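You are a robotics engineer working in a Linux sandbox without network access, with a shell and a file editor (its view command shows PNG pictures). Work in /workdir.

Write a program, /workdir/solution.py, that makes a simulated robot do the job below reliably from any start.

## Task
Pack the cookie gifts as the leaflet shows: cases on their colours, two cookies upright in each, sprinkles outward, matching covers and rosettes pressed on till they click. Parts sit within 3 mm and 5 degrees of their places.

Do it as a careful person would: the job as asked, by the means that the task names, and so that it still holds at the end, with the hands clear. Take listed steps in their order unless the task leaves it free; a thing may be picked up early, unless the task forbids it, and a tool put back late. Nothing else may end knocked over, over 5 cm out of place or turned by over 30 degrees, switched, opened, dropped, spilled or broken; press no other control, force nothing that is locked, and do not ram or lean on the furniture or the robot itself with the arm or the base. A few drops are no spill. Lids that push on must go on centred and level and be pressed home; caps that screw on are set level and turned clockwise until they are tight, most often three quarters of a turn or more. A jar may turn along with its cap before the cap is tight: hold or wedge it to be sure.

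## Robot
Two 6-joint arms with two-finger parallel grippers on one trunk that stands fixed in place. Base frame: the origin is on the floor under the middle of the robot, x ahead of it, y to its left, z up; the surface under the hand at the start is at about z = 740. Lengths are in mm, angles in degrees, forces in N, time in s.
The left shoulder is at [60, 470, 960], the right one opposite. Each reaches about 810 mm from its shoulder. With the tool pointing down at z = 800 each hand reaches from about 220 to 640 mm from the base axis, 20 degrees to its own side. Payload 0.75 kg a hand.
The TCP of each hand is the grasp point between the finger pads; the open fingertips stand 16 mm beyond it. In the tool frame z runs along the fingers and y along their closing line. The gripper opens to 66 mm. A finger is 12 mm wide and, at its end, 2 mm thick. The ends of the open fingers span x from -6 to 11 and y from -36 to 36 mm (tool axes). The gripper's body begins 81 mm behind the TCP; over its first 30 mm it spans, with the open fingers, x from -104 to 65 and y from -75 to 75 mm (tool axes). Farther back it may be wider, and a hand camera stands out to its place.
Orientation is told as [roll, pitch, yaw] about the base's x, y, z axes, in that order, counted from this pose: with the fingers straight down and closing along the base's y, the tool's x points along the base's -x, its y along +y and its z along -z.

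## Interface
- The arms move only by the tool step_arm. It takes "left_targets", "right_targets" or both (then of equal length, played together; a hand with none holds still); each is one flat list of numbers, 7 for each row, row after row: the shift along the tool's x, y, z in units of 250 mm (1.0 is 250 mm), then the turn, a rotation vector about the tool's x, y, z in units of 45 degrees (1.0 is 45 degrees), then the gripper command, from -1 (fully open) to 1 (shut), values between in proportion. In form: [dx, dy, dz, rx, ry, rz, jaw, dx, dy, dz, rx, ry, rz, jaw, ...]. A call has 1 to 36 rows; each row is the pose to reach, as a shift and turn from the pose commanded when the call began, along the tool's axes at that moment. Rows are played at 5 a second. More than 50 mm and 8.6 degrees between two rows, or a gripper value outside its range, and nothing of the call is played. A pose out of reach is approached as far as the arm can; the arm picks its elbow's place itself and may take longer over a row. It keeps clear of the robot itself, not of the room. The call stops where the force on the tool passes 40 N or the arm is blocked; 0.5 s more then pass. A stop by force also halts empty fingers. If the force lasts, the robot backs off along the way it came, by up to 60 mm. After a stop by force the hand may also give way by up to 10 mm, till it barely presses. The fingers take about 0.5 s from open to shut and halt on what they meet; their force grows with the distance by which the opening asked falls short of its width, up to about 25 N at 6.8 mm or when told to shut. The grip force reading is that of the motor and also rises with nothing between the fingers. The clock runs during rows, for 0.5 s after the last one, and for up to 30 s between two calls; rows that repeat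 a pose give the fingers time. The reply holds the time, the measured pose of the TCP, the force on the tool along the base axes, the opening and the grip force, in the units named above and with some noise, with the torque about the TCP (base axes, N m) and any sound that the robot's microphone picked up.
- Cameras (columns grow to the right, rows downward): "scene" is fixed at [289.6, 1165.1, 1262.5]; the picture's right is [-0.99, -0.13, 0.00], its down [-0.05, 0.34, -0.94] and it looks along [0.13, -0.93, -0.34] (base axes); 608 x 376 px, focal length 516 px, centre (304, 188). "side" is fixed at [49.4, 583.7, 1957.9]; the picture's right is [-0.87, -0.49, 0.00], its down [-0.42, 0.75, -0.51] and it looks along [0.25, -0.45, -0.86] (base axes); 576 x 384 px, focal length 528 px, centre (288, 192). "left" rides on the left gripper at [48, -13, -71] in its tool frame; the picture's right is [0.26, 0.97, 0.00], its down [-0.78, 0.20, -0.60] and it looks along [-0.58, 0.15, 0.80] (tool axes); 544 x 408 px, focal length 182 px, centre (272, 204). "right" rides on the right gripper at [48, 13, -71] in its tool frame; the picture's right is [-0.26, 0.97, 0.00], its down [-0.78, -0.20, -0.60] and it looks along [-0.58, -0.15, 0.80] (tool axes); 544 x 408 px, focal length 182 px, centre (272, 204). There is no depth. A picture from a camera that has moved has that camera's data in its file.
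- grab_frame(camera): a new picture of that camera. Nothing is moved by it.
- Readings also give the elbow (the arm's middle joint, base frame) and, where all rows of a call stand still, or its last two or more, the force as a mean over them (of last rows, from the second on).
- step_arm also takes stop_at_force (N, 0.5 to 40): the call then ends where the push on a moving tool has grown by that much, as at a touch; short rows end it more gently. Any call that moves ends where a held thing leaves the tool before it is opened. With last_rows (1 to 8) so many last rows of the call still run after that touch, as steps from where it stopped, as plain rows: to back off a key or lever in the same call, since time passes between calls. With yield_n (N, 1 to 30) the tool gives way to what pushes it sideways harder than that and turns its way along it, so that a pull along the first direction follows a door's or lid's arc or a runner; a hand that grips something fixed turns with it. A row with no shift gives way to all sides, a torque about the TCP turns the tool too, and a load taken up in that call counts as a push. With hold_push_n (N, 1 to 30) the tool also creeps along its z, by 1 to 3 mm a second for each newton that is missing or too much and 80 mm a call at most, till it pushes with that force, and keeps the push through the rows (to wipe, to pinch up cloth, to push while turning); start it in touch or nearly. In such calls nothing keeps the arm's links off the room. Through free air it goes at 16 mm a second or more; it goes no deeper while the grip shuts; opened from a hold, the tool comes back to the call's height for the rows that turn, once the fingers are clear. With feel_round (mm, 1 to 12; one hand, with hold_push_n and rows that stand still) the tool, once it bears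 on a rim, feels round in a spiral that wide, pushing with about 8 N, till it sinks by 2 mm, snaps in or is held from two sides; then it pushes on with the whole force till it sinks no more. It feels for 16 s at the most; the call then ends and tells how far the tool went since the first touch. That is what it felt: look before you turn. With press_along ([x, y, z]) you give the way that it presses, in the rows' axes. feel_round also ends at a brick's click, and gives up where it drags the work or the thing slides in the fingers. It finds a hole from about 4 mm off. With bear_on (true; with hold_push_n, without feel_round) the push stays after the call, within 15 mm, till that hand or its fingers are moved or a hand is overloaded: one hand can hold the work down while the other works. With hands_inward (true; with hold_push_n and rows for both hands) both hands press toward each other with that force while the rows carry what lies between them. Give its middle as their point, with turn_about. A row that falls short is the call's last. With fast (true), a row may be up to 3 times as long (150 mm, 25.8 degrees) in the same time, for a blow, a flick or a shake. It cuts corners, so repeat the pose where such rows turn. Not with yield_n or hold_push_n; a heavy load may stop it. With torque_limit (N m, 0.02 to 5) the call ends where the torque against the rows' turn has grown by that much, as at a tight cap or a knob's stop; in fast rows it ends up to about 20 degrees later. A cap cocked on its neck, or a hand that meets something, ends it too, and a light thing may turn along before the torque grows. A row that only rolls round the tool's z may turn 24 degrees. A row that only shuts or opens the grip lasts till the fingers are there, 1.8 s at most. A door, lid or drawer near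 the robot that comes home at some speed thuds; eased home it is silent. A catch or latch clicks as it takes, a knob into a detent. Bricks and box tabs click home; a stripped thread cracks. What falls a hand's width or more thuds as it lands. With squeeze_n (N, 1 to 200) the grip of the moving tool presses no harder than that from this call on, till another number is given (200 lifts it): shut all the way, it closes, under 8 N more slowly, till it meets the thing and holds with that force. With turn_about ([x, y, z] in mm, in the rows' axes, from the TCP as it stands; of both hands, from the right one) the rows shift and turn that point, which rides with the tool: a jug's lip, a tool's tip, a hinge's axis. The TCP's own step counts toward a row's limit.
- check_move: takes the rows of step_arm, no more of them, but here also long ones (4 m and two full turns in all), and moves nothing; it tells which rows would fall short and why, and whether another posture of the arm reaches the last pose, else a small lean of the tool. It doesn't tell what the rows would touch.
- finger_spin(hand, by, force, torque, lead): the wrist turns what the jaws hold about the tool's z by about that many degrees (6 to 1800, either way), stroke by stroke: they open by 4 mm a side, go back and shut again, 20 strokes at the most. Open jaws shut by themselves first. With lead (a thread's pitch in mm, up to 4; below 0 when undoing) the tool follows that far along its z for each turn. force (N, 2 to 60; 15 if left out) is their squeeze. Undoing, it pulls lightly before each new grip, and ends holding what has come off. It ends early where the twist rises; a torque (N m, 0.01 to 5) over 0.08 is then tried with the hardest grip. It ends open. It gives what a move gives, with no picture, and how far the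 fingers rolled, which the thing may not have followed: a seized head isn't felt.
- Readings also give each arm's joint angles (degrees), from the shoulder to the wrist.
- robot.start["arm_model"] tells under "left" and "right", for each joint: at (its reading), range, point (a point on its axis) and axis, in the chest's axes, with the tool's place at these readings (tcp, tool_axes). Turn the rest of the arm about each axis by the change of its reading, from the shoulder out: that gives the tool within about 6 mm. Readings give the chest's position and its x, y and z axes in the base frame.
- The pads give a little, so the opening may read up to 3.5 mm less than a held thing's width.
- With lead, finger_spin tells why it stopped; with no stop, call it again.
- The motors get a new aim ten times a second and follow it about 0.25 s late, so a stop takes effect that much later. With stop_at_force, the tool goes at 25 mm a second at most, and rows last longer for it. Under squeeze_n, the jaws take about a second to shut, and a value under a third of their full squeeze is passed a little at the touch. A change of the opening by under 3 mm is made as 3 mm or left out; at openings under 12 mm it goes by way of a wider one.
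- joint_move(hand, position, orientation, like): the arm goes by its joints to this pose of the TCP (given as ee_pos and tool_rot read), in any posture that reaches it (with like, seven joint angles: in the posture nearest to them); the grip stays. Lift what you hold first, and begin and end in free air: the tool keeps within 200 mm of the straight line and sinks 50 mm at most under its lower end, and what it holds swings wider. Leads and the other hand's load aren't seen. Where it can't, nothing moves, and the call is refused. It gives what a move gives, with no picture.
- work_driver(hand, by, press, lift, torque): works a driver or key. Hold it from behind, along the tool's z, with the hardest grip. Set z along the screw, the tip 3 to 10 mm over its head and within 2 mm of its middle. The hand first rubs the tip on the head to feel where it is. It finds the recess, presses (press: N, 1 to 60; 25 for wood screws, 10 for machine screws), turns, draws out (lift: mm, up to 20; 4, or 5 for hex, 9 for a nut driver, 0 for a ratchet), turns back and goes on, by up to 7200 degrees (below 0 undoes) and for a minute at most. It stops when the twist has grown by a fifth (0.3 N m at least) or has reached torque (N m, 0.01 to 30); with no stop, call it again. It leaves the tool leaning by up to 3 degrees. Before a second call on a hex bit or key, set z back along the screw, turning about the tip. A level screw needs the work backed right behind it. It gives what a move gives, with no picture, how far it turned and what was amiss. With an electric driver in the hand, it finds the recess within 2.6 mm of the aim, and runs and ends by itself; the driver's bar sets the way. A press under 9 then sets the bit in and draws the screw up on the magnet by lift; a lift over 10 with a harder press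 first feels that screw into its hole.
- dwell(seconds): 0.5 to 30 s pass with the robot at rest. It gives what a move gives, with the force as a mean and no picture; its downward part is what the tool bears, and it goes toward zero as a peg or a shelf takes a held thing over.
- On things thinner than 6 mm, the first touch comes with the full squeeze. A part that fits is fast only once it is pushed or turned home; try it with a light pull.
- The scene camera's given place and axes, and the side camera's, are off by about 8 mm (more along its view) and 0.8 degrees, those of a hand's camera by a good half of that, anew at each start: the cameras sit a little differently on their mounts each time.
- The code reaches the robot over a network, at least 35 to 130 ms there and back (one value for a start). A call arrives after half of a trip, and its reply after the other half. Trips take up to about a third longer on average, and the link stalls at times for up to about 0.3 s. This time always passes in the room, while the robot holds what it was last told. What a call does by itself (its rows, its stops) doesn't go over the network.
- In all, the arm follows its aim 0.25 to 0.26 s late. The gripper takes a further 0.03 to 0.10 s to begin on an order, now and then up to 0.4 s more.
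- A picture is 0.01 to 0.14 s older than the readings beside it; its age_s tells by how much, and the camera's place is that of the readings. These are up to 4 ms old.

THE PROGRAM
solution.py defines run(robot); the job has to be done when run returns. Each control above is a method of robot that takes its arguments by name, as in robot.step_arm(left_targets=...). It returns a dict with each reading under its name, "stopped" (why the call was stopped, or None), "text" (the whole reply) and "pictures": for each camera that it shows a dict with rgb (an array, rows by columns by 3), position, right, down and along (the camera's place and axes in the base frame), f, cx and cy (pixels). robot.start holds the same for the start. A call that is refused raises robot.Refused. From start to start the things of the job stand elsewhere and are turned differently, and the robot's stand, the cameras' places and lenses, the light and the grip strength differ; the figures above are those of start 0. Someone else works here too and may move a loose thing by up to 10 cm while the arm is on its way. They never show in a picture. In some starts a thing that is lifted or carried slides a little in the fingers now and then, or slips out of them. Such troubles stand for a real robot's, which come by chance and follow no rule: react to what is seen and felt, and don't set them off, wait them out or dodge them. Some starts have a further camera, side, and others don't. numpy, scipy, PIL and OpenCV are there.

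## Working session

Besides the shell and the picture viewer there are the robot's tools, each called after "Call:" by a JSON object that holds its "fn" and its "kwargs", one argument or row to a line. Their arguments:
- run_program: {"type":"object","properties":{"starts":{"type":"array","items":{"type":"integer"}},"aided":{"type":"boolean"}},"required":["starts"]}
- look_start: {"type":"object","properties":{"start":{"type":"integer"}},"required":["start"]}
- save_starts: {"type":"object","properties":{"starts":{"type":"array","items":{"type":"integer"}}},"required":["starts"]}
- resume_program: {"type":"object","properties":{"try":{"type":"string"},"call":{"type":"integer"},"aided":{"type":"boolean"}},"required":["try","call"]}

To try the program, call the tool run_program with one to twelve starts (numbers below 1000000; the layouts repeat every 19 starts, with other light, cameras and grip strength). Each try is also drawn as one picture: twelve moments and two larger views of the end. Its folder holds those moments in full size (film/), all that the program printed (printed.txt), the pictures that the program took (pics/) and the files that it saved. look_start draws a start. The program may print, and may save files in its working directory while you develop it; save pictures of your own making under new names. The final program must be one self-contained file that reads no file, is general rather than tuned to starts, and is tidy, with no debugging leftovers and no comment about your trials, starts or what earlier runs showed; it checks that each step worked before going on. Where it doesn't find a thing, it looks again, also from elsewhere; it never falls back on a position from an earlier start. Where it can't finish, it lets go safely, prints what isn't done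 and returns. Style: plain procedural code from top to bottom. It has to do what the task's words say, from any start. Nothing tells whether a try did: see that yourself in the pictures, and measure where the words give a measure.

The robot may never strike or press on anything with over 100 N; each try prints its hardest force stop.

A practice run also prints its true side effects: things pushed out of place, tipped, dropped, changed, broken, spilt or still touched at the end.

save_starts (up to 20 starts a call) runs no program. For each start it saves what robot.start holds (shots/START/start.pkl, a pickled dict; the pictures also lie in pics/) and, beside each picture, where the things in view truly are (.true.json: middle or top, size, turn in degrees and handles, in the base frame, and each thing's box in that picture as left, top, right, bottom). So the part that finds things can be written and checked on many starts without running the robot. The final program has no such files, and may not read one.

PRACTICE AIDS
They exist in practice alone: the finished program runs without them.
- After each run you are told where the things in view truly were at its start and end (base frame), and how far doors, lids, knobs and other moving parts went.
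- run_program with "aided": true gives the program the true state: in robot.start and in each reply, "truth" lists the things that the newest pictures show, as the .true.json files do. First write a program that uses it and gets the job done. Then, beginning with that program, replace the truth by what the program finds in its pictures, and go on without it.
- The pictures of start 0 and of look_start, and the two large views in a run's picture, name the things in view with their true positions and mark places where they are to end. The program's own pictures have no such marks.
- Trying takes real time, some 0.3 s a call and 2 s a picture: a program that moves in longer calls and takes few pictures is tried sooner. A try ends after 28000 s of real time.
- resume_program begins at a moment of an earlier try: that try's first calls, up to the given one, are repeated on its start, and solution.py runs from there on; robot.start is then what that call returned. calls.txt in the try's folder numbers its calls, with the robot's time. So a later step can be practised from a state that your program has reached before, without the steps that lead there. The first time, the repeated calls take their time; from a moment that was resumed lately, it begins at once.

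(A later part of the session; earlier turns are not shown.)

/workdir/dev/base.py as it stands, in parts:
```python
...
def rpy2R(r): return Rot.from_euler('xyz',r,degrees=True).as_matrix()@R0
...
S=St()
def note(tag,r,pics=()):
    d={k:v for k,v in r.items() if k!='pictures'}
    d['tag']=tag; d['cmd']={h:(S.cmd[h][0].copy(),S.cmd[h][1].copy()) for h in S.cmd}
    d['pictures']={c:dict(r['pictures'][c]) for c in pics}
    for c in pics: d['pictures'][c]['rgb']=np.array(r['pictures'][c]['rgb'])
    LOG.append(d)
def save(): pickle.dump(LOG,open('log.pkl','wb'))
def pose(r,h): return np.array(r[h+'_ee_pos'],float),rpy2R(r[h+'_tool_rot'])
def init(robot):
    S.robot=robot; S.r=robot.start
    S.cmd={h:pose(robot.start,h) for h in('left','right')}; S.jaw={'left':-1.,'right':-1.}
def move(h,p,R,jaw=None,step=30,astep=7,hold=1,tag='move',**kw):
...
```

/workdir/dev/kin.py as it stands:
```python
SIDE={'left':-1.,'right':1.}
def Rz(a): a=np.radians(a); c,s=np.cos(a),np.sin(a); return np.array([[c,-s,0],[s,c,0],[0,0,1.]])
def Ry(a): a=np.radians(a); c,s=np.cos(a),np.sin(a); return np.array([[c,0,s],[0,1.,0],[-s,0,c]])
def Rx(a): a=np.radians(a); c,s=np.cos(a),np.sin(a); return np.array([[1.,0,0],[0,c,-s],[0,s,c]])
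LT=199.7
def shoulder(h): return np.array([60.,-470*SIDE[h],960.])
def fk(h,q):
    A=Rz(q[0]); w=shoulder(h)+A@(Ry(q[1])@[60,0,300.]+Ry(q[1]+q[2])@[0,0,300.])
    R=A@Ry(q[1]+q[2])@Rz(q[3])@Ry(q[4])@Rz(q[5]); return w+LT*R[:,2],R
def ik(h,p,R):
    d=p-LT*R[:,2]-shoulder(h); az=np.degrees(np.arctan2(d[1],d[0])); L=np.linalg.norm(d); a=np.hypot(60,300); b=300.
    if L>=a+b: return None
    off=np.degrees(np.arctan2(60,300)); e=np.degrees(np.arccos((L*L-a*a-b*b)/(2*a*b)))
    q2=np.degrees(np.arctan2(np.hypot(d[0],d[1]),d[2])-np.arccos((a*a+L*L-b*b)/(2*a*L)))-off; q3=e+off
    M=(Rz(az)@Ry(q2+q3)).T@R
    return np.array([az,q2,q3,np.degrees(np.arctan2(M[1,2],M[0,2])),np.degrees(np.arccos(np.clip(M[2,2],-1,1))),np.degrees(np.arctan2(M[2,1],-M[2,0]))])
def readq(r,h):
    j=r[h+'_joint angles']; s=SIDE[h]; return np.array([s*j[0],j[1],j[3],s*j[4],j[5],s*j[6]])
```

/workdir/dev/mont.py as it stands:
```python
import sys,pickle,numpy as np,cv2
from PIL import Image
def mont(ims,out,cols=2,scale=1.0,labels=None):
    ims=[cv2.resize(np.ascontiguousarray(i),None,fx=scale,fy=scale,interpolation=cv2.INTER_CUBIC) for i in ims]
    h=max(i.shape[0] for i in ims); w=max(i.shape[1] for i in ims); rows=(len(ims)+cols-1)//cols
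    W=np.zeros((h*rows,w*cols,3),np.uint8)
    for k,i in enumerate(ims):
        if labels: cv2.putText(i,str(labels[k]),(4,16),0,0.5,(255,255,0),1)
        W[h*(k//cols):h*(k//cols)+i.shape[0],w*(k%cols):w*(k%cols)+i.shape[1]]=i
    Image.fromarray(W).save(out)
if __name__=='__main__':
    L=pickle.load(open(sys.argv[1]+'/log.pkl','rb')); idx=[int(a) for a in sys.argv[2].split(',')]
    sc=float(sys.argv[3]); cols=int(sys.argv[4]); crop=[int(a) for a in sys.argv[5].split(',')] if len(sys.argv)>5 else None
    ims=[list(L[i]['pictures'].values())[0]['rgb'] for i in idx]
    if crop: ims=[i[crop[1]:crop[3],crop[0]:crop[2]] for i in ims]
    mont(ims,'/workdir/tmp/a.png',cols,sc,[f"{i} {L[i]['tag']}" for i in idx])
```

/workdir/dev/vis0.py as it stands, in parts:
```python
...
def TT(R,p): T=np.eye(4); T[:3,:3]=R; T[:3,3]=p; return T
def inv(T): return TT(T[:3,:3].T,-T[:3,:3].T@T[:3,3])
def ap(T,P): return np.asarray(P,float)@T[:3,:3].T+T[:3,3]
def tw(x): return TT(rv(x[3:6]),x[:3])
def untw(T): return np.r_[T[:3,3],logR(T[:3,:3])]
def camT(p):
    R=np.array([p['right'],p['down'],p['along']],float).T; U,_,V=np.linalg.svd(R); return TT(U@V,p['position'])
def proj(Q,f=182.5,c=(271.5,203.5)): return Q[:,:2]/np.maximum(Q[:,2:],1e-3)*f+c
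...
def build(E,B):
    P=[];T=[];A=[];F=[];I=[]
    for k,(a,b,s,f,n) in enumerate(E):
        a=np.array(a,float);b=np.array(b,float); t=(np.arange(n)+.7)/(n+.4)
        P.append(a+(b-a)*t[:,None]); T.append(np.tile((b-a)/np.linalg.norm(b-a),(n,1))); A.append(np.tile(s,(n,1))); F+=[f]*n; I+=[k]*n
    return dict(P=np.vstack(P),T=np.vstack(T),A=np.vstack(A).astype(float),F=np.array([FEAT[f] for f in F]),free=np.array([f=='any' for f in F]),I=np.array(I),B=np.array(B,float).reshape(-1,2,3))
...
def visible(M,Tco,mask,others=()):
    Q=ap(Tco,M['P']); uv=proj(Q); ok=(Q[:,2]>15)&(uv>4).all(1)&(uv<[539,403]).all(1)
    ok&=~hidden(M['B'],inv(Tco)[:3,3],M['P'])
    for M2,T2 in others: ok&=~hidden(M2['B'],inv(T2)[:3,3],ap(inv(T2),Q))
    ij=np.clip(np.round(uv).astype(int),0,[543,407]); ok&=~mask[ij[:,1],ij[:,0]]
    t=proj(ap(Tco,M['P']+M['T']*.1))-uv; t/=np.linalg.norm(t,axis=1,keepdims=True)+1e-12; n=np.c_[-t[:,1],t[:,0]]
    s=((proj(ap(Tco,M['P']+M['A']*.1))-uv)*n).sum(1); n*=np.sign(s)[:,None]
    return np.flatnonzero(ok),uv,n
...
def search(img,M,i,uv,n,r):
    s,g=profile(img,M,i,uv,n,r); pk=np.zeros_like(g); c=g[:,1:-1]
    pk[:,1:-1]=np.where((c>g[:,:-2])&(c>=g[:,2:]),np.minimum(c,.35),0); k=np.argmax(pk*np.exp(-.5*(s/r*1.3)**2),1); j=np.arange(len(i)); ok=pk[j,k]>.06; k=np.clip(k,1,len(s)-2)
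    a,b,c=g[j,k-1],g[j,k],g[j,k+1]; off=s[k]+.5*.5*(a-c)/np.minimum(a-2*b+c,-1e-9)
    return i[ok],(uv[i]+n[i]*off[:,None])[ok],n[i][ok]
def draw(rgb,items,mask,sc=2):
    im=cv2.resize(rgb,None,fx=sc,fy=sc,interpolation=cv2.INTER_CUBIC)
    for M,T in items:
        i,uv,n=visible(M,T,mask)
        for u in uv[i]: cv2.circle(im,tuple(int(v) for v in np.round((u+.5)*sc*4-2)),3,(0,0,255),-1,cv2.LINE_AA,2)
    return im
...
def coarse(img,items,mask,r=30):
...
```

```bash
cd /workdir; cat > tmp/am.py <<'E'
exec(open('/workdir/dev/vis0.py').read())
cams=pickle.load(open('tmp/cams2.pkl','rb'))
def FK(h,q): p,R=fk(h,q); return TT(R,p)
def grav(h,q):
    # torque of unit weights at the elbow, the wrist and 80 mm down the hand
    def U(q):
        A=Rz(q[0]); e=Ry(q[1])@[60,0,300.]; p,R=fk(h,q); return np.array([e[2],(p-LT*R[:,2])[2],(p-110*R[:,2]-10*R[:,0])[2]])
    return -np.array([(U(q+np.eye(6)[j]*.01)-U(q))/np.radians(.01) for j in range(6)])/1000
for s in(0,1,7):
  L=pickle.load(open(f'runs/004_start{s}/log.pkl','rb'))
  for h in('left','right'):
    D=[]
    for (ss,k),(C,H) in cams.items():
        if ss!=s or h not in L[k]['pictures']: continue
        p,R=pose(L[k-1],h); Cr=camT(L[k]['pictures'][h]); X0=inv(TT(R,p))@Cr
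        D.append([k,C,H,Cr,X0,L[k-1]])
    X0=tw(np.mean([untw(d[4]) for d in D],0)); print(s,h,'mount',X0[:3,3],X0[:3,:3].T.round(4).tolist() if s==0 else '')
    for d in D: T=d[3]@inv(X0); d.append(ik(h,T[:3,3],T[:3,:3])); d.append(grav(h,d[-1])); d.append(ik(h,*d[5]['cmd'][h]))
    def res(x,mode,raw=False):
        o=[]
        for k,C,H,Cr,_,_,q,g,qc in D:
            tau=g@[1,1,1.]; dq=x[:6]+(x[12:18]*tau if mode>0 else 0)+(x[18:24]*np.tanh(tau/.01) if mode==2 else 0)+(x[18:24]*np.tanh((qc-q)/.1) if mode==3 else 0)
            e=untw(inv(C)@FK(h,q+dq)@X0@tw(x[6:12]))
            W=np.linalg.cholesky(np.linalg.inv(np.linalg.inv(H)*1+np.diag([.5,.5,.5,.1,.1,.1])**2)).T
            o.append(e if raw else W@e)
        return np.array(o) if raw else np.r_[np.ravel(o),x[:6]/3,x[6:9]/5,x[9:12]/.7,x[12:18]/10,x[18:]/1]
    for mode in(0,1,2,3):
        r=least_squares(res,np.zeros(24),args=(mode,),loss='soft_l1',f_scale=2); e=res(r.x,mode,True)
        print('  ',mode,'%.0f'%r.cost,np.median(abs(e),0),'off',r.x[:6],'X',r.x[6:12],'c',r.x[13:17],'b',r.x[18:] if mode>1 else '')
E
python3 tmp/am.py
```

```text
0 left mount [ 47.47 -12.88 -70.45] [[0.2557, 0.9667, 0.0003], [-0.7757, 0.2054, -0.5967], [-0.5769, 0.1523, 0.8025]]
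   0 137 [1.   0.81 0.84 0.07 0.1  0.08] off [ 1.81 -1.39  1.93 -5.39 -1.89 -1.85] X [ 1.91 -1.81  3.88 -0.23  0.18 -0.02] c [0. 0. 0. 0.] b 
   1 115 [0.64 0.74 0.71 0.11 0.09 0.07] off [ 1.82 -1.71  1.28 -5.37 -1.89 -1.84] X [ 1.77 -2.34  4.76 -0.24  0.16 -0.04] c [0.11 1.46 5.02 1.65] b 
   2 114 [0.7  0.73 0.7  0.11 0.11 0.07] off [ 1.82 -1.52  1.12 -5.37 -1.9  -1.84] X [ 1.8  -2.34  4.77 -0.25  0.16 -0.04] c [0.09 1.55 1.53 3.89] b [ 0.   -0.16  0.12  0.08 -0.07 -0.23]
   3 108 [1.05 0.47 0.71 0.11 0.09 0.07] off [ 1.82 -1.72  1.23 -5.45 -1.96 -1.81] X [ 1.75 -2.15  4.2  -0.21  0.17 -0.03] c [0.15 1.54 4.75 0.5 ] b [ 0.06  0.03  0.01  0.13 -0.01  0.07]
0 right mount [ 48.03  13.12 -71.08] [[-0.2561, 0.9666, -0.0002], [-0.7758, -0.2057, -0.5965], [-0.5766, -0.1526, 0.8026]]
   0 51 [0.64 0.6  0.55 0.09 0.14 0.11] off [-0.42  0.53 -0.57 -0.6   1.18  1.82] X [-2.68  3.83 -8.66  0.03 -0.24  0.  ] c [0. 0. 0. 0.] b 
   1 41 [0.61 0.28 0.49 0.12 0.17 0.11] off [-0.41  0.88 -0.18 -0.59  1.25  1.84] X [-2.74  3.59 -8.12  0.1  -0.23  0.01] c [-0.57 -0.93 -4.14 -2.19] b 
   2 41 [0.62 0.29 0.41 0.11 0.17 0.12] off [-0.41  0.79 -0.16 -0.59  1.23  1.84] X [-2.74  3.63 -8.18  0.1  -0.22  0.02] c [-0.55 -0.91  2.11 -4.89] b [-0.    0.09 -0.02 -0.12  0.07  0.39]
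   3 38 [0.45 0.39 0.44 0.07 0.15 0.11] off [-0.37  0.69  0.51 -0.62  1.29  1.87] X [-2.77  3.37 -7.89  0.08 -0.22  0.02] c [-0.15 -2.15 -4.41 -0.79] b [ 0.05 -0.17 -0.2   0.03 -0.03  0.04]
1 left mount [ 48.73 -13.13 -70.52] 
   0 68 [0.56 0.3  0.39 0.06 0.05 0.05] off [ 0.34 -0.79  1.34 -2.04 -2.64 -2.36] X [ 0.34  0.91  4.95 -0.64  0.48  0.18] c [0. 0. 0. 0.] b 
   1 61 [0.46 0.4  0.41 0.08 0.04 0.03] off [ 0.34 -1.02  1.18 -2.05 -2.61 -2.36] X [ 0.28  0.83  5.23 -0.65  0.48  0.18] c [ 0.17  0.4   3.95 -1.06] b 
   2 61 [0.45 0.4  0.42 0.08 0.04 0.03] off [ 0.34 -0.91  1.06 -2.05 -2.61 -2.36] X [ 0.28  0.83  5.24 -0.65  0.48  0.18] c [ 0.17  0.39  2.72 -0.15] b [ 0.   -0.1   0.12  0.03 -0.02 -0.28]
   3 58 [0.47 0.45 0.35 0.1  0.05 0.03] off [ 0.34 -1.37  0.96 -2.07 -2.6  -2.34] X [ 0.27  0.91  5.28 -0.66  0.48  0.19] c [ 0.07  0.82  3.96 -0.95] b [0.01 0.45 0.06 0.01 0.07 0.03]
1 right mount [ 47.77  12.25 -71.  ] 
   0 77 [0.28 0.47 0.3  0.18 0.06 0.12] off [-1.17  0.25 -0.56  2.24  1.69  0.43] X [-1.3   1.23 -8.41 -0.34  0.36  0.33] c [0. 0. 0. 0.] b 
   1 75 [0.33 0.6  0.33 0.18 0.06 0.09] off [-1.14  0.48 -0.46  2.22  1.74  0.47] X [-1.35  1.14 -8.43 -0.36  0.36  0.33] c [-0.26 -0.36 -1.17 -0.77] b 
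   2 74 [0.37 0.61 0.34 0.2  0.07 0.11] off [-1.14  0.37 -0.35  2.21  1.72  0.48] X [-1.34  1.13 -8.45 -0.35  0.37  0.33] c [-0.17 -0.49 -1.63 -3.67] b [-0.    0.04 -0.04  0.    0.11  0.34]
   3 74 [0.33 0.62 0.34 0.2  0.07 0.12] off [-1.13  0.56 -0.5   2.25  1.78  0.51] X [-1.37  1.09 -8.38 -0.36  0.39  0.35] c [-0.3  -0.36 -3.04 -1.24] b [ 0.01 -0.07  0.04  0.08  0.03 -0.02]
7 left mount [ 48.5  -12.4  -70.57] 
   0 118 [0.66 0.71 0.44 0.14 0.15 0.18] off [ 0.67  0.77 -1.6  -0.8   2.85 -0.39] X [ 3.27  3.38  3.72 -0.14 -0.09 -0.16] c [0. 0. 0. 0.] b 
   1 113 [0.6  0.73 0.43 0.14 0.15 0.15] off [ 0.67  0.95 -1.44 -0.8   2.83 -0.39] X [ 3.31  3.43  3.46 -0.13 -0.08 -0.16] c [-0.14 -0.4  -3.83  1.22] b 
   2 111 [0.58 0.7  0.49 0.13 0.14 0.12] off [ 0.67  0.84 -1.3  -0.79  2.82 -0.39] X [ 3.33  3.41  3.49 -0.12 -0.09 -0.16] c [-0.14 -0.38  5.24  0.5 ] b [ 0.    0.09 -0.14 -0.18  0.02 -0.13]
   3 108 [0.53 0.71 0.56 0.13 0.16 0.14] off [ 0.66  1.12 -1.35 -0.88  2.79 -0.39] X [ 3.36  3.43  3.43 -0.13 -0.08 -0.16] c [-0.1  -0.62 -5.49  1.59] b [-0.02 -0.2  -0.01  0.12 -0.07  0.  ]
7 right mount [ 48.21  12.27 -70.99] 
   0 19 [0.22 0.5  0.27 0.08 0.08 0.07] off [ 0.42 -0.06  0.26 -0.12 -0.85 -1.59] X [-3.55  2.11  1.55 -0.56 -0.07 -0.08] c [0. 0. 0. 0.] b 
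   1 19 [0.21 0.53 0.29 0.08 0.07 0.06] off [ 0.41 -0.14  0.22 -0.12 -0.86 -1.6 ] X [-3.54  2.11  1.56 -0.55 -0.07 -0.08] c [0.09 0.12 0.16 0.4 ] b 
   2 18 [0.19 0.54 0.29 0.06 0.07 0.08] off [ 0.41 -0.08  0.15 -0.11 -0.83 -1.6 ] X [-3.56  2.1   1.58 -0.57 -0.08 -0.09] c [ 0.02  0.2  -0.88  3.37] b [-0.   -0.01  0.02  0.03 -0.1  -0.22]
   3 16 [0.31 0.38 0.27 0.08 0.07 0.06] off [ 0.44 -0.14  0.1  -0.2  -0.9  -1.57] X [-3.52  2.22  1.5  -0.54 -0.06 -0.08] c [-0.07  0.42  1.75 -0.71] b [-0.04  0.14  0.03 -0.09  0.03 -0.01]
```

```bash
cd /workdir; python3 - <<'E'
import pickle,sys
sys.path.insert(0,'/workdir/dev')
from mont import *
L=pickle.load(open(f'/workdir/runs/004_start7/log.pkl','rb'))
ims=[]
for i in (9,3):
    print(L[i-1]['left_width'])
    im=(255*(list(L[i]['pictures'].values())[0]['rgb'][130:]/255.)**.6).astype(np.uint8)
    im=cv2.resize(im,None,fx=3,fy=3,interpolation=cv2.INTER_CUBIC)
    for x in range(0,544,20): cv2.line(im,(3*x+1,0),(3*x+1,8),(255,0,0)); cv2.putText(im,str(x),(3*x-8,20),0,.35,(255,0,0))
    for y in range(140,408,20): cv2.line(im,(0,3*(y-130)+1),(8,3*(y-130)+1),(255,0,0)); cv2.putText(im,str(y),(10,3*(y-130)+4),0,.35,(255,0,0))
    ims.append(im)
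mont(ims,'/workdir/tmp/a.png',1)
print([ (L[i]['left_width'],L[i]['right_width']) for i in range(0,20,2)])
E
```

```text
65.9
33.0
[(49.9, 65.9), (33.0, 65.9), (17.0, 65.9), (0.0, 65.9), (65.9, 65.9), (65.9, 49.9), (65.9, 33.0), (65.9, 16.0), (65.9, 0.0), (65.9, 65.9)]
```

View /workdir/tmp/a.png

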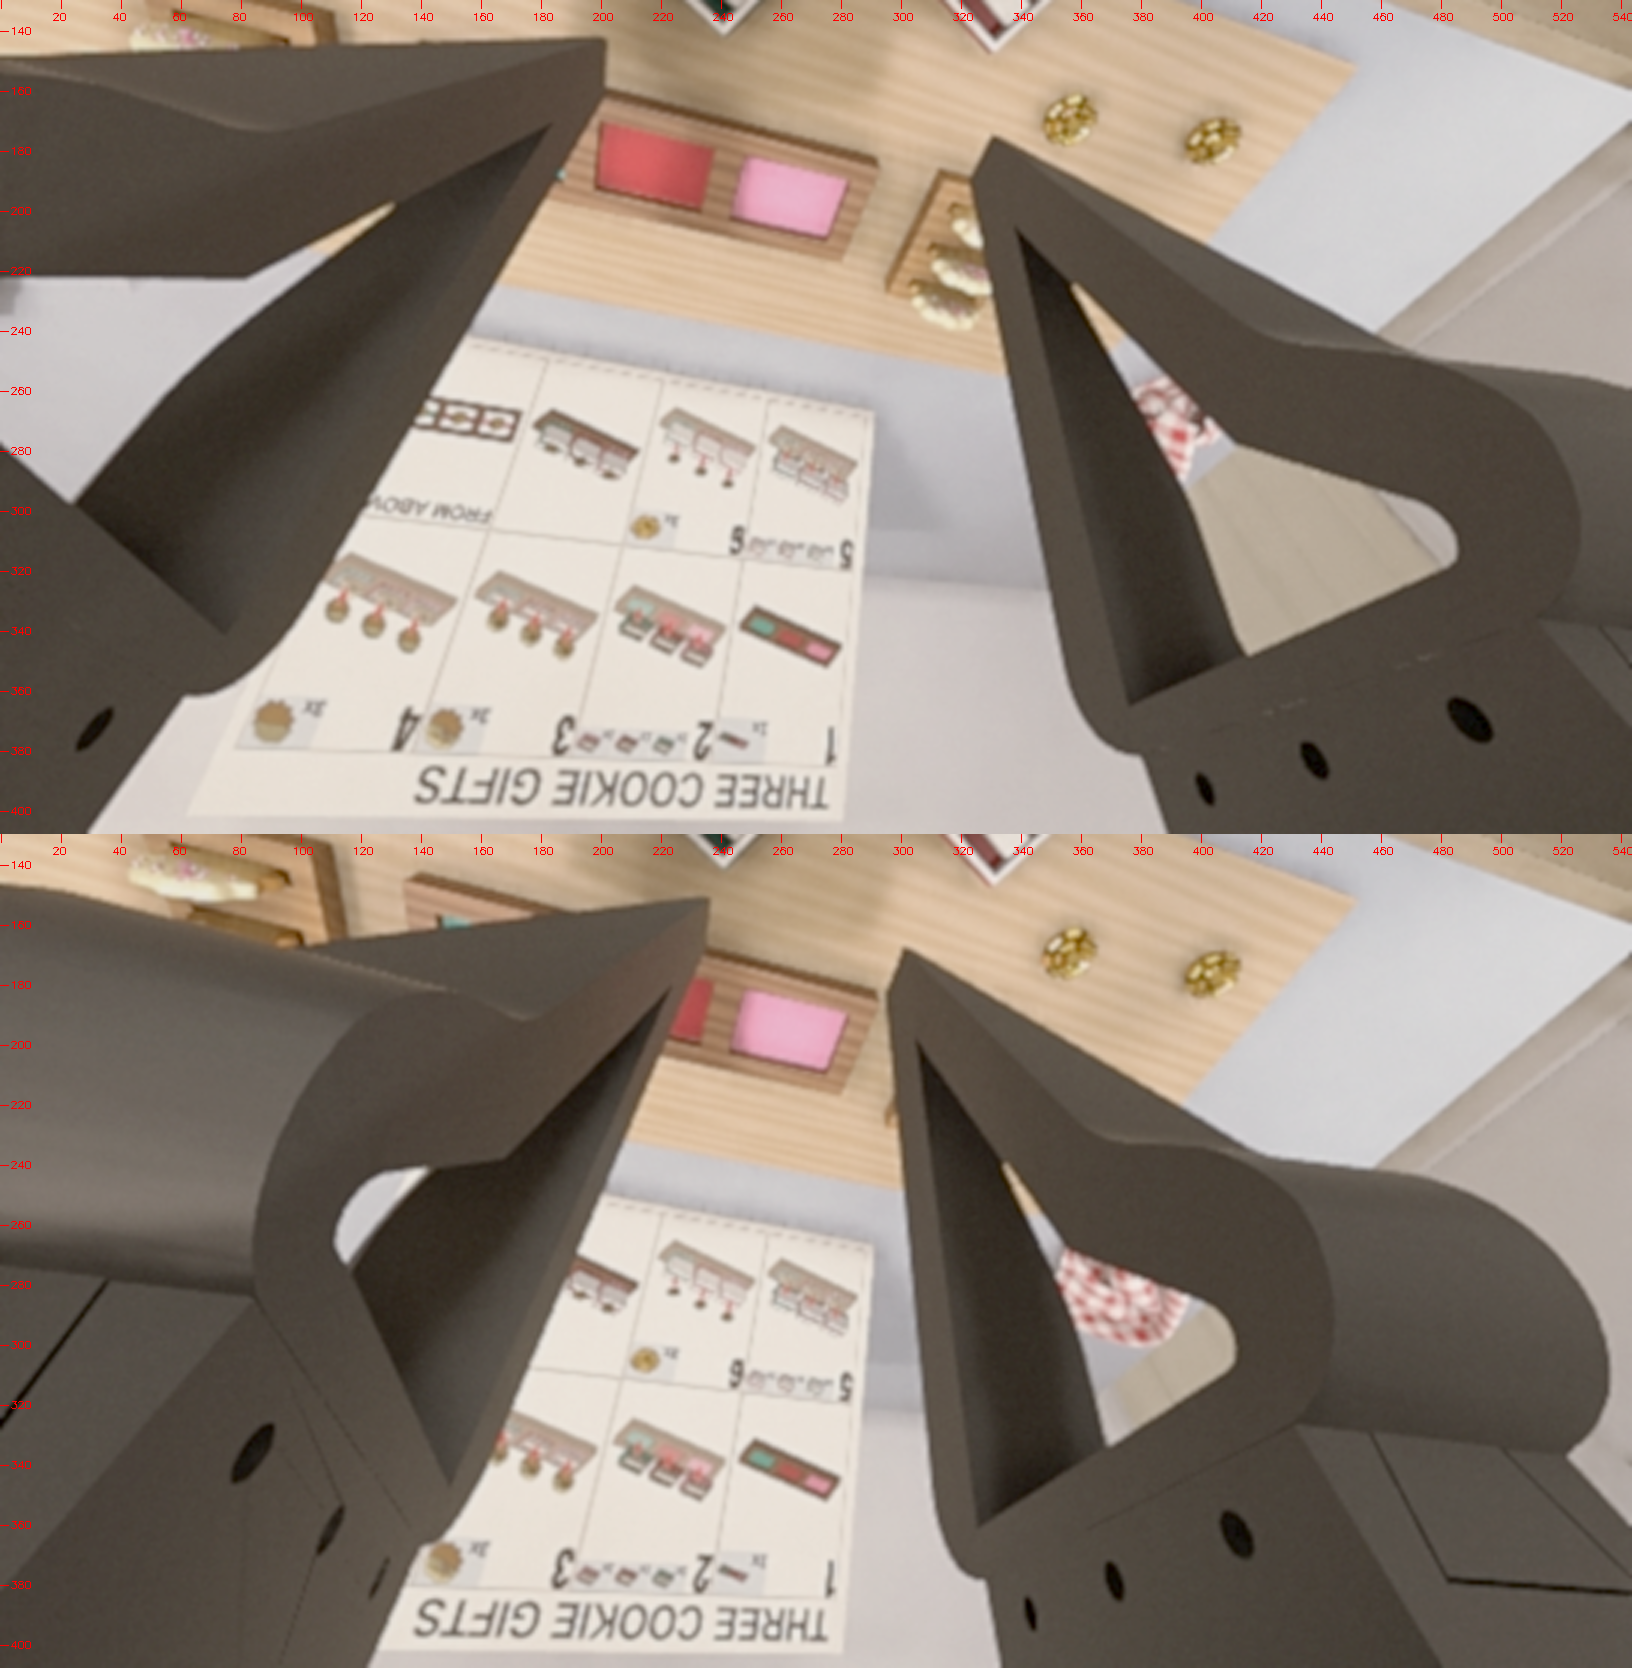

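```bash
cd /workdir; cat > tmp/fing.py <<'E'
exec(open('/workdir/dev/vis0.py').read())
X0s={}
for h in('left','right'):
    A=[]
    for s in range(19):
        st=pickle.load(open(f'shots/{s}/start.pkl','rb')); p,R=pose(st,h); A.append(inv(TT(R,p))@camT(st['pictures'][h]))
    A=np.array(A); print(h,A.mean(0)[:3].round(4).tolist(),A.std(0)[:3,3]); X0s[h]=TT(Rot.from_matrix(A[:,:3,:3]).mean().as_matrix(),A[:,:3,3].mean(0))
pickle.dump(X0s,open('tmp/X0.pkl','wb'))
X=TT(X0s['left'][:3,:3],[48.5,-12.4,-70.57])@tw(np.array([3.27,3.38,3.72,-.14,-.09,-.16]))
def tri(obs):
    def f(P): return np.concatenate([proj(ap(inv(X),[[P[0],s*(P[1]+w/2),P[2]]]))[0]-[(u-1)/3,(v%834-1)/3+130] for s,w,u,v in obs])
    r=least_squares(f,[0,0,-10.]); return r.x,np.abs(r.fun).max().round(1)
pts=dict(A=[(1,65.9,993,137),(1,33,905,948),(-1,65.9,605,39),(-1,33,709,898)],
B=[(1,65.9,972,181),(1,33,887,993),(-1,65.9,605,88),(-1,33,709,945)],
apex=[(1,65.9,1017,228),(1,33,918,1040),(-1,65.9,553,123),(-1,33,672,985)],
holebl=[(1,65.9,1128,705),(1,33,978,1526),(-1,65.9,228,635),(-1,33,452,1480)],
notch=[(1,65.9,1142,756),(1,33,986,1579),(-1,65.9,186,695),(-1,33,424,1543)],
kink=[(1,65.9,1237,444),(1,33,1070,1247),(-1,65.9,247,277),(-1,33,505,1160)],
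holefar=[(1,65.9,1249,657),(1,33,1107,1449),(-1,65.9,75,503),(-1,33,352,1266)],
curve=[(1,65.9,1065,680),(1,33,940,1510),(-1,65.9,300,615),(-1,33,470,1497)],
dip=[(1,65.9,1275,340),(1,33,1105,1137),(-1,65.9,262,131),(-1,33,525,1021)],
base=[(1,65.9,1542,621),(1,33,1296,1425),(-1,33,257,1297)],
s1=[(1,65.9,1205,789),(1,33,1030,1614),(-1,65.9,95,729),(-1,33,379,1578)],
s2=[(1,65.9,1314,759),(1,33,1114,1581),(-1,33,330,1530)],
s3=[(1,65.9,1470,720),(1,33,1236,1534),(-1,33,252,1453)],
bump=[(1,65.9,1580,530),(1,33,1334,1325),(-1,33,253,1250)],
holetop=[(1,65.9,1459,550),(1,33,1237,1350),(-1,33,334,1243)],
)
for k,v in pts.items(): print(k,*tri(v))
E
python3 tmp/fing.py
```

```text
left [[0.2563, -0.7756, -0.5769, 48.349], [0.9666, 0.2057, 0.1529, -12.5464], [0.0001, -0.5968, 0.8024, -70.5268]] [0.82 0.9  0.15]
right [[-0.2557, -0.7754, -0.5774, 47.8695], [0.9668, -0.2051, -0.1526, 12.6239], [-0.0001, -0.5972, 0.8021, -71.0833]] [0.63 0.71 0.17]
A [ 9.23 -0.25 14.59] 0.8
B [ 2.43 -1.53 11.23] 1.1
apex [ 3.83  0.93 -4.11] 1.9
holebl [-14.3    5.63 -55.16] 3.4
notch [-15.31   5.98 -58.59] 3.6
kink [ 11.75   4.93 -43.39] 2.6
holefar [ -2.73  14.03 -50.52] 25.0
curve [-26.17   7.   -51.38] 8.0
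dip [ 20.06   5.14 -38.62] 2.7
base [ 20.5    6.65 -58.66] 1.1
s1 [ -9.53   6.32 -61.46] 3.5
s2 [  2.12   6.7  -61.45] 1.7
s3 [ 13.38   6.94 -61.43] 1.4
bump [ 23.92   6.78 -56.98] 16.5
holetop [ 19.34   6.62 -54.99] 4.7
```

```bash
cd /workdir; cat > tmp/fba.py <<'E'
exec(open('/workdir/dev/vis0.py').read())
import sys; sys.path.insert(0,'dev'); from mont import mont
X0s=pickle.load(open('tmp/X0.pkl','rb'))
NOM={h:TT(X0s[h][:3,:3],[48,12.6*SIDE[h],-71]) for h in X0s}
# segments of the +y finger: ends, a direction into the finger, samples
SEG=np.array([[[8.6,-.2,14.6],[3.2,-.3,14.]],[[1,0,11],[-14,5,-42]],[[10.5,2.5,11],[19,9,-25]],[[7.5,3,-22],[11.5,4.8,-41]],[[2,6,-55],[13,6.4,-55]],[[-15.3,6,-59.5],[-15.3,6.5,-64]]],float)
INTO=np.array([[0,0,-1],[1,0,0],[-1,0,0],[1,0,0],[0,0,-1],[1,0,0]]); NS=[6,24,20,10,8,5]
def m_f(SEG,w):
    E=[]
    for s in(-1,1):
        for (a,b),d,n in zip(SEG,INTO,NS): E.append(([a[0],s*(a[1]+w/2),a[2]],[b[0],s*(b[1]+w/2),b[2]],d,'dark',n))
    return build(E,[])
kin={(0,'left'):([47.47,-12.88,-70.45],[1.85,-2,4.3,-.23,.17,-.02]),(0,'right'):([48.03,13.12,-71.08],[-2.7,3.7,-8.4,.05,-.24,0]),(1,'left'):([48.73,-13.13,-70.52],[.3,.9,5.1,-.64,.48,.18]),(1,'right'):([47.77,12.25,-71],[-1.3,1.2,-8.4,-.35,.36,.33]),(7,'left'):([48.5,-12.4,-70.57],[3.3,3.4,3.6,-.14,-.09,-.16]),(7,'right'):([48.21,12.27,-70.99],[-3.55,2.1,1.55,-.56,-.07,-.08])}
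V=[];mounts={}
for s in(0,1,7):
    L=pickle.load(open(f'runs/004_start{s}/log.pkl','rb'))
    for k,d in enumerate(L):
        if d['pictures'] and d['tag']=='jaw':
            h,p=list(d['pictures'].items())[0]; w=L[k-1][h+'_width']
            if w>30: V.append(dict(key=(s,h),w=w,rgb=p['rgb']))
            X=TT(X0s[h][:3,:3],kin[s,h][0])@tw(np.array(kin[s,h][1])); mounts[s,h]=dict(X0=X,x=np.zeros(6),sig=np.array([.7,.7,1,.15,.15,.25]))
for it in range(12):
    if it==5:
        for s in range(19):
            if s in(0,1,7): continue
            st=pickle.load(open(f'shots/{s}/start.pkl','rb'))
            for h in NOM:
                rgb=st['pictures'][h]['rgb']; M=m_f(SEG,66); D,v=coarse(rgb.astype(np.float32),[(M,inv(NOM[h]))],np.zeros((408,544),bool))
                mounts[s,h]=dict(X0=NOM[h],x=untw(inv(D)),sig=np.array([2.5,2.5,5,.35,.35,.35])); V.append(dict(key=(s,h),w=66,rgb=rgb))
    r=[12,8,5,3,2,5,4,3,2,2,2,2][it]; K=list(mounts); n0=6*len(K); H=np.zeros((n0+SEG.size,)*2); B=np.zeros(len(H)); al=[]; per=[]
    for v in V:
        m=mounts[v['key']]; M=m_f(SEG,v['w']); T=inv(m['X0']@tw(m['x'])); i,uv,n=visible(M,T,np.zeros((408,544),bool)); i,u,n=search(v['rgb'].astype(np.float32),M,i,uv,n,r)
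        f=lambda M,x:((proj(ap(inv(m['X0']@tw(x)),M['P'][i]))-u)*n).sum(1); r0=f(M,m['x'])
        J=[(f(M,m['x']+np.eye(6)[j]*1e-3)-r0)/1e-3 for j in range(6)]+[(f(m_f(SEG+np.eye(SEG.size)[j].reshape(SEG.shape)*1e-3,v['w']),m['x'])-r0)/1e-3 for j in range(SEG.size)]
        J=np.array(J).T; w=1/(1+(r0/(.25*r))**2); ix=np.r_[6*K.index(v['key'])+np.arange(6),n0+np.arange(SEG.size)]
        H[np.ix_(ix,ix)]+=J.T@(J*w[:,None]); B[ix]-=J.T@(w*r0); al.append(r0); per.append(M['I'][i]%len(SEG))
    for j,k in enumerate(K): ix=6*j+np.arange(6); H[ix,ix]+=1/mounts[k]['sig']**2; B[ix]-=mounts[k]['x']/mounts[k]['sig']**2
    for j,(a,b) in enumerate(SEG):
        t=(b-a)/np.linalg.norm(b-a)
        for e in(0,1): ix=n0+6*j+3*e+np.arange(3); H[np.ix_(ix,ix)]+=np.outer(t,t)*100+np.eye(3)*.1
    x=np.linalg.solve(H,B)
    for j,k in enumerate(K): mounts[k]['x']+=x[6*j:6*j+6]
    SEG+=x[n0:].reshape(SEG.shape); al=np.concatenate(al); per=np.concatenate(per); print(it,np.array([np.median(abs(al[per==j])) for j in range(len(SEG))]))
print(SEG.round(2).tolist())
for k in K[:6]: print(k,mounts[k]['x'])
A=np.array([mounts[k]['x'] for k in K[6:]]); print(A[::2].mean(0),A[1::2].mean(0),A.std(0),abs(A).max(0))
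mont([draw(v['rgb'],[(m_f(SEG,v['w']),inv(mounts[v['key']]['X0']@tw(mounts[v['key']]['x'])))],np.zeros((408,544),bool),2)[240:] for v in (V[2],V[4],V[20],V[31])],'tmp/a.png',2,.8)
E
time python3 tmp/fba.py
```

```text
0 [0.83 3.7  1.32 1.71 6.66 1.69]
1 [0.6  1.4  0.54 0.91 2.24 0.93]
2 [0.36 0.39 0.17 0.66 1.14 0.44]
3 [0.27 0.18 0.13 0.48 0.71 0.17]
4 [0.18 0.13 0.09 0.39 0.52 0.11]
5 [0.37 0.33 0.39 0.87 1.07 0.87]
6 [0.15 0.14 0.11 0.36 0.43 0.18]
7 [0.13 0.11 0.1  0.31 0.36 0.1 ]
8 [0.11 0.1  0.1  0.26 0.29 0.08]
9 [0.1  0.1  0.1  0.24 0.25 0.08]
10 [0.1  0.09 0.09 0.24 0.22 0.08]
11 [0.1  0.09 0.09 0.24 0.21 0.08]
[[[8.39, 0.21, 16.39], [2.96, 0.08, 16.15]], [[-2.87, 0.48, 12.15], [-21.48, 5.62, -39.94]], [[9.16, 4.53, 11.36], [16.2, 19.17, -22.88]], [[8.27, 0.71, -21.99], [9.45, 6.65, -40.72]], [[1.77, 6.15, -55.92], [12.71, 7.67, -55.52]], [[-18.6, 7.77, -59.09], [-18.65, 7.8, -63.67]]]
(0, 'left') [-0.15  0.88 -1.8  -0.03  0.11 -0.09]
(0, 'right') [-0.35 -0.61  0.56  0.02 -0.03 -0.15]
(1, 'left') [0.06 0.59 0.76 0.02 0.03 0.06]
(1, 'right') [ 0.94 -0.09 -1.24  0.03  0.01 -0.25]
(7, 'left') [-0.59  0.32 -0.53 -0.02  0.03  0.3 ]
(7, 'right') [ 0.12 -0.33  0.8   0.08  0.06 -0.3 ]
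[ 0.05  0.18  2.12 -0.09  0.12 -0.1 ] [-0.78 -0.85 -0.   -0.   -0.1   0.02] [2.54 2.68 5.43 0.23 0.23 0.27] [ 6.3   5.24 14.91  0.57  0.52  0.56]
real	0m14.773s
user	0m14.350s
sys	0m0.320s
```

View /workdir/tmp/a.png

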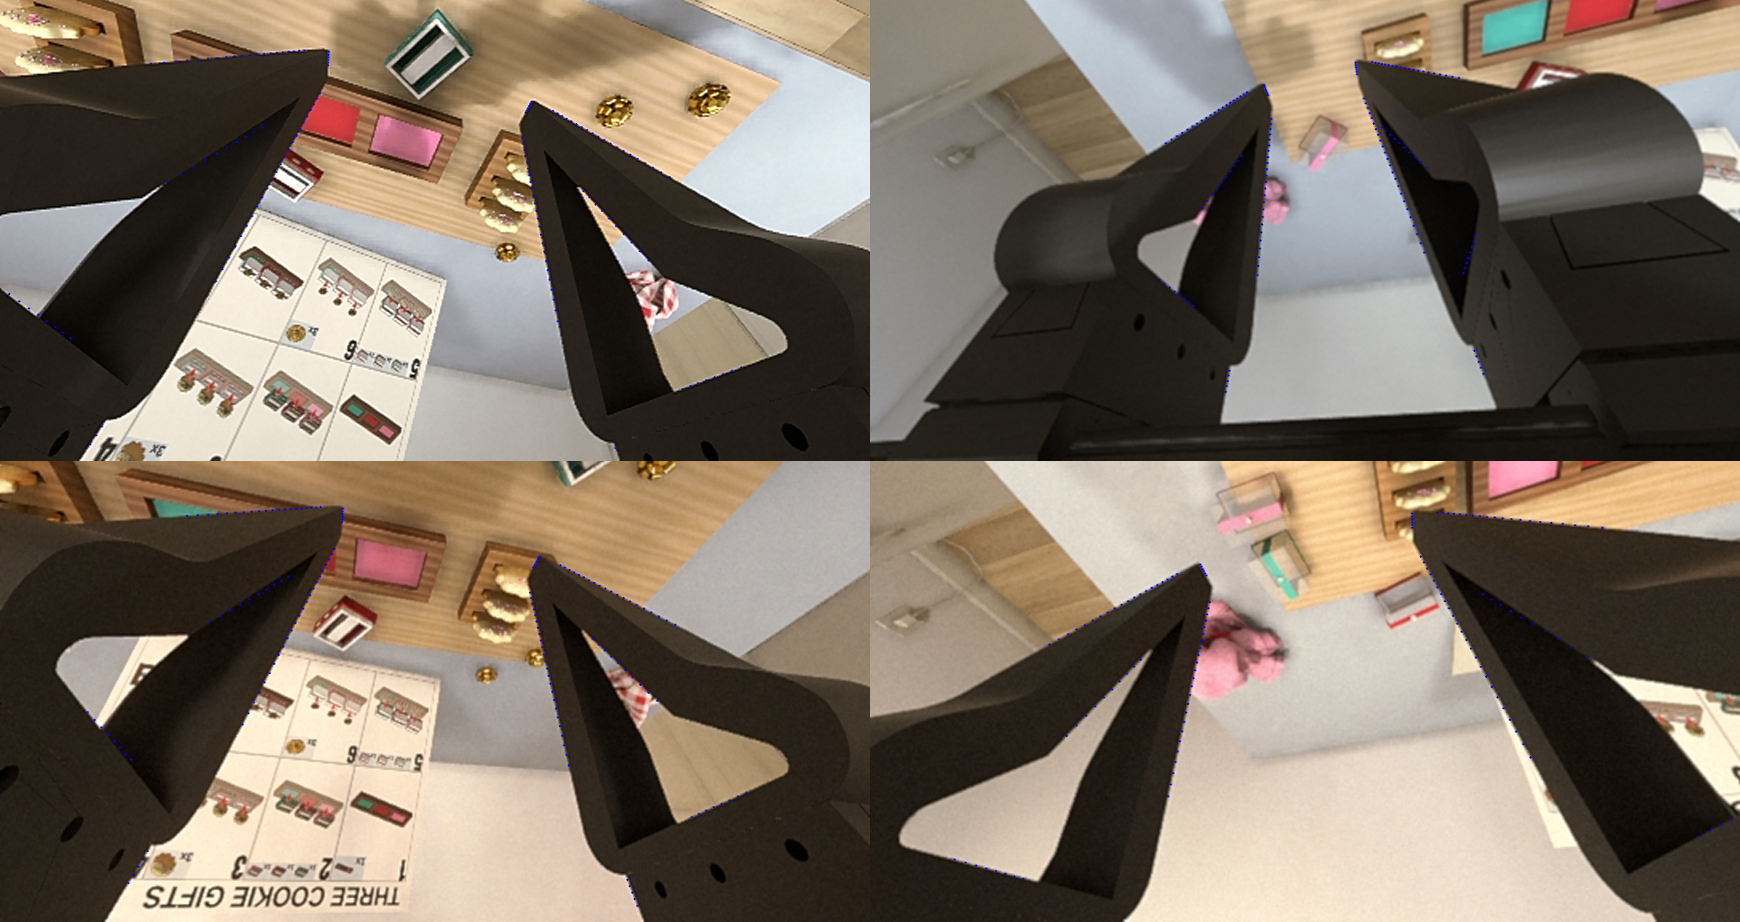

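```bash
cd /workdir; cat > tmp/t.py <<'E'
exec(open('dev/base.py').read()); exec(open('dev/kin.py').read())
np.set_printoptions(precision=2,suppress=True,linewidth=190)
for s in(0,1,7):
  L=[d for d in pickle.load(open(f'runs/004_start{s}/log.pkl','rb')) if 'time' in d]
  for h in('left','right'):
    E=[];D=[]
    for a,b in zip(L,L[1:]):
        qa,qb=ik(h,*a['cmd'][h]),ik(h,*b['cmd'][h])
        if abs(qa-qb).max()<1e-3 or abs(b['cmd'][h][0][:2]-a['cmd'][h][0][:2]).max()>1: continue
        E.append(qb-ik(h,*pose(b,h))); D.append(qb-qa)
    E,D=np.array(E),np.array(D); o=[]
    for j in range(6):
        p,m=E[D[:,j]>1,j],E[D[:,j]<-1,j]
        if len(p)>2 and len(m)>2: o.append('J%d +%.2f(%.2f) %.2f(%.2f)'%(j+1,p.mean(),p.std(),m.mean(),m.std()))
    print(s,h,' | '.join(o))
E
python3 tmp/t.py
cat > dev/e4.py <<'E'
def raw(h,rows,tag,**kw):
    r=S.robot.step_arm(**{h+'_targets':[float(x) for row in rows for x in row]},**kw); S.r=r; note(tag,r); return r
def show(tag,r,h='left'):
    p,R=pose(r,h); print(tag,'t',r['time'],p,r[h+'_tool_rot'],'F',r[h+'_ft_force'],r['stopped'],{k:v for k,v in r.items() if k not in S.keys})
def cmdpos(h='left'):
    # where the commanded wrist is, from how far three long moves fall short
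    import re; p,R=pose(S.r,h); w0=p-LT*R[:,2]-shoulder(h); D=[];Y=[]
    for d in([700,0,0],[0,-700,0],[500,-500,400.],[500,-500,-200.]):
        t=S.robot.check_move(**{h+'_targets':[float(x) for x in R.T@d/250]+[0,0,0,S.jaw[h]]})['text']; m=re.search(r'short by ([\d.]+) mm',t); D.append(float(m.group(1)) if m else t)
    print('    short',D,'if at reading',[round(float(np.linalg.norm(w0+d)-605.9),1) for d in np.array([[700,0,0],[0,-700,0],[500,-500,400.],[500,-500,-200.]])])
def run(robot):
    init(robot); h='left'; np.set_printoptions(precision=1,suppress=True)
    try:
        r=move(h,[400,170,850],rpy2R([0,0,0]),jaw=1); S.keys=set(r); cmdpos()
        for i in range(4): show('still',raw(h,[[0,0,0,0,0,0,1]],'still'))
        for i in range(2): r=robot.dwell(seconds=3); S.r=r; show('dwell',r)
        r=robot.joint_move(hand=h,position=[360,170,820],orientation=[0,0,0]); S.r=r; show('jm',r); cmdpos()
        show('still',raw(h,[[0,0,0,0,0,0,1]],'still'))
        r=robot.joint_move(hand=h,position=r['left_ee_pos'],orientation=r['left_tool_rot']); S.r=r; show('jm',r); cmdpos()
        show('stop',raw(h,[[0,0,i*5/250,0,0,0,1] for i in range(1,18)],'stop',stop_at_force=5)); cmdpos()
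        for i in range(2): show('still',raw(h,[[0,0,0,0,0,0,1]]*2,'still'))
        show('up',raw(h,[[0,0,-10/250,0,0,0,1]]*2,'up')); cmdpos()
        show('push',raw(h,[[0,0,0,0,0,0,1]]*10,'push',hold_push_n=5)); cmdpos()
        show('push',raw(h,[[0,0,0,0,0,0,1]]*15,'push',hold_push_n=25)); cmdpos()
        show('still',raw(h,[[0,0,0,0,0,0,1]]*2,'still'))
        show('up',raw(h,[[0,0,-30/250,0,0,0,1]]*2,'up')); cmdpos()
        for i in range(8): show('down',raw(h,[[0,0,8/250,0,0,0,1]]*2,'down'))
    finally: save()
E
cat dev/base.py dev/kin.py dev/e4.py > solution.py
```

```text
0 left J2 +0.43(0.23) -1.25(0.43) | J3 +0.54(0.40) -0.37(0.45) | J5 +0.28(0.30) -0.35(0.25) | J6 +-0.03(0.26) -0.35(0.25)
0 right J2 +0.49(0.23) -0.67(0.26) | J3 +0.47(0.14) -0.57(0.26) | J4 +0.18(0.45) -0.54(0.62) | J5 +0.31(0.29) -0.19(0.18) | J6 +0.49(0.55) -0.10(0.33)
1 left J2 +0.53(0.14) -0.83(0.33) | J3 +0.43(0.18) -0.46(0.18) | J4 +0.07(0.42) -0.14(0.30) | J5 +0.33(0.20) -0.23(0.22) | J6 +0.13(0.20) -0.24(0.30)
1 right J2 +0.49(0.19) -0.57(0.18) | J3 +0.31(0.19) -0.47(0.17) | J4 +-0.04(0.95) -0.36(0.79) | J5 +0.44(0.18) -0.16(0.18) | J6 +0.20(0.31) -0.11(0.46)
7 left J2 +0.46(0.21) -0.99(0.30) | J3 +0.41(0.18) -0.25(0.17) | J4 +0.29(0.37) -0.07(0.47) | J5 +0.32(0.18) -0.19(0.21) | J6 +0.10(0.46) -0.22(0.41)
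7 right J2 +0.45(0.18) -0.72(0.16) | J3 +0.25(0.18) -0.59(0.21) | J4 +-0.53(1.18) -0.89(0.94) | J5 +0.64(0.19) -0.02(0.18) | J6 +0.64(0.72) 0.42(1.04)
```

Call:
{"fn": "run_program", "kwargs": {
  "starts": [0]
}}

```text
start 0: the program ran to its end; ended at 38 s after 58 calls; force stops 2, the hardest at 54 N; side effects: none; picture: runs/005_start0/film.png
truly, at the start (base frame, mm): gift display stand middle [485.0, -20.0, 758.0], turned -90.0 degrees; pink cookie case middle [310.0, -136.0, 760.0], turned 87.0 degrees; gift cookie middle [459.0, 210.0, 780.0], turned -90.0 degrees; gift cookie middle [459.0, -250.0, 780.0], turned -90.0 degrees; red cookie case middle [583.0, -55.0, 760.0], turned -116.0 degrees; gift cookie middle [495.0, 210.0, 780.0], turned -90.0 degrees; gift cookie middle [495.0, -250.0, 780.0], turned -90.0 degrees; teal cookie case middle [387.0, 66.0, 760.0], turned -29.0 degrees; gift cookie middle [531.0, 210.0, 780.0], turned -90.0 degrees; gift cookie middle [531.0, -250.0, 780.0], turned -90.0 degrees; pink striped cover middle [592.0, -382.0, 774.0], turned -45.0 degrees; gold rosette middle [628.0, 270.0, 755.0], turned -71.0 degrees; red striped cover middle [345.0, -309.0, 774.0], turned -42.0 degrees; gold rosette middle [334.0, 349.0, 755.0], turned 25.0 degrees; teal striped cover middle [317.0, -407.0, 774.0], turned -73.0 degrees; gold rosette middle [377.0, 269.0, 755.0], turned 8.0 degrees
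truly, at the end (base frame, mm): gift display stand middle [485.0, -20.0, 758.0], turned -90.0 degrees; pink cookie case middle [310.0, -136.0, 760.0], turned 87.0 degrees; gift cookie middle [459.0, 210.0, 780.0], turned -90.0 degrees; gift cookie middle [459.0, -250.0, 780.0], turned -90.0 degrees; red cookie case middle [583.0, -55.0, 760.0], turned -116.0 degrees; gift cookie middle [495.0, 210.0, 780.0], turned -90.0 degrees; gift cookie middle [495.0, -250.0, 780.0], turned -90.0 degrees; teal cookie case middle [387.0, 66.0, 760.0], turned -29.0 degrees; gift cookie middle [531.0, 210.0, 780.0], turned -90.0 degrees; gift cookie middle [531.0, -250.0, 780.0], turned -90.0 degrees; pink striped cover middle [592.0, -382.0, 774.0], turned -45.0 degrees; gold rosette middle [628.0, 270.0, 755.0], turned -71.0 degrees; red striped cover middle [345.0, -309.0, 774.0], turned -42.0 degrees; gold rosette middle [334.0, 349.0, 755.0], turned 25.0 degrees; teal striped cover middle [317.0, -407.0, 774.0], turned -73.0 degrees; gold rosette middle [377.0, 269.0, 755.0], turned 8.0 degrees
 t 20.6 [355.6 175.7 762.3] [1.6, 1.5, -0.2] F [3.3, -4.1, 0.7] None {'left_mean force': [4.16, -3.78, -0.26], 'right_mean force': [0.3, 0.3, 0.2]}
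up t 21.6 [352.5 178.5 765.9] [2.5, 2.4, -0.1] F [5.0, -3.3, -4.2] None {}
    short [480.0, 482.0, 618.0, 562.0] if at reading [439.0, 438.6, 596.6, 542.9]
push t 24.4 [355.5 175.4 762.4] [1.6, 1.4, -0.1] F [-1.2, 2.8, 13.3] None {'left_mean force': [0.75, -0.4, 4.71], 'right_mean force': [0.32, 0.29, 0.23]}
    short [484.0, 484.0, 615.0, 566.0] if at reading [438.5, 438.4, 595.1, 543.1]
push t 28.2 [355.8 175.1 762.3] [1.4, 1.2, 0.1] F [-5.9, 6.7, 28.0] None {'left_mean force': [-6.02, 6.27, 26.86], 'right_mean force': [0.18, 0.19, 0.28]}
    short [485.0, 485.0, 612.0, 568.0] if at reading [438.1, 437.9, 594.6, 542.5]
still t 29.4 [355.8 175.1 762.3] [1.4, 1.2, 0.1] F [-6.0, 6.4, 27.7] None {'left_mean force': [-5.93, 6.23, 28.1], 'right_mean force': [0.46, 0.06, 0.08]}
up t 30.4 [350.9 179.6 768.1] [2.9, 2.6, -0.1] F [-0.2, -0.2, -4.9] None {}
    short [480.0, 481.0, 618.0, 561.0] if at reading [438.2, 438.6, 596.9, 542.1]
down t 31.6 [352.4 178.  768.3] [2.4, 2.2, -0.1] F [-1.3, 0.7, -0.1] None {}
down t 32.6 [354.7 175.9 766.6] [1.8, 1.5, -0.1] F [-0.3, 0.6, 3.2] None {}
down t 33.6 [354.8 176.  762.3] [1.7, 1.5, -0.1] F [-3.9, 4.3, 14.4] None {}
down t 34.6 [355.2 175.8 762.2] [1.6, 1.4, 0.0] F [-6.7, 7.4, 32.4] None {}
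down t 35.5 [356.1 173.5 762.6] [1.1, 1.2, 0.0] F [2.0, -1.0, -0.3] stopped in row 2 (left hand): the force on the tool passed its limit at 54 N (the readings are from after the stop); the commanded pose is now the measured one {'stops so far': '1, the hardest at 54 N', 'stopped in row 2 (left hand)': 'the force on the tool passed its limit at 54 N (the readings are from after the stop); the commanded pose is now the measured one'}
down t 36.5 [356.6 173.1 762.4] [0.9, 1.0, 0.0] F [-1.9, 1.7, 11.1] None {'stops so far': '1, the hardest at 54 N'}
down t 37.4 [357.  172.2 762.2] [0.8, 0.8, 0.1] F [-8.3, 7.9, 29.5] None {'stops so far': '1, the hardest at 54 N'}
down t 38.4 [356.5 172.7 762.5] [0.6, 1.0, 0.3] F [-3.9, 4.0, 0.2] stopped in row 2 (left hand): the force on the tool passed its limit at 48 N (the readings are from after the stop); the commanded pose is now the measured one {'stops so far': '2, the hardest at 54 N', 'stopped in row 2 (left hand)': 'the force on the tool passed its limit at 48 N (the readings are from after the stop); the commanded pose is now the measured one'}
```

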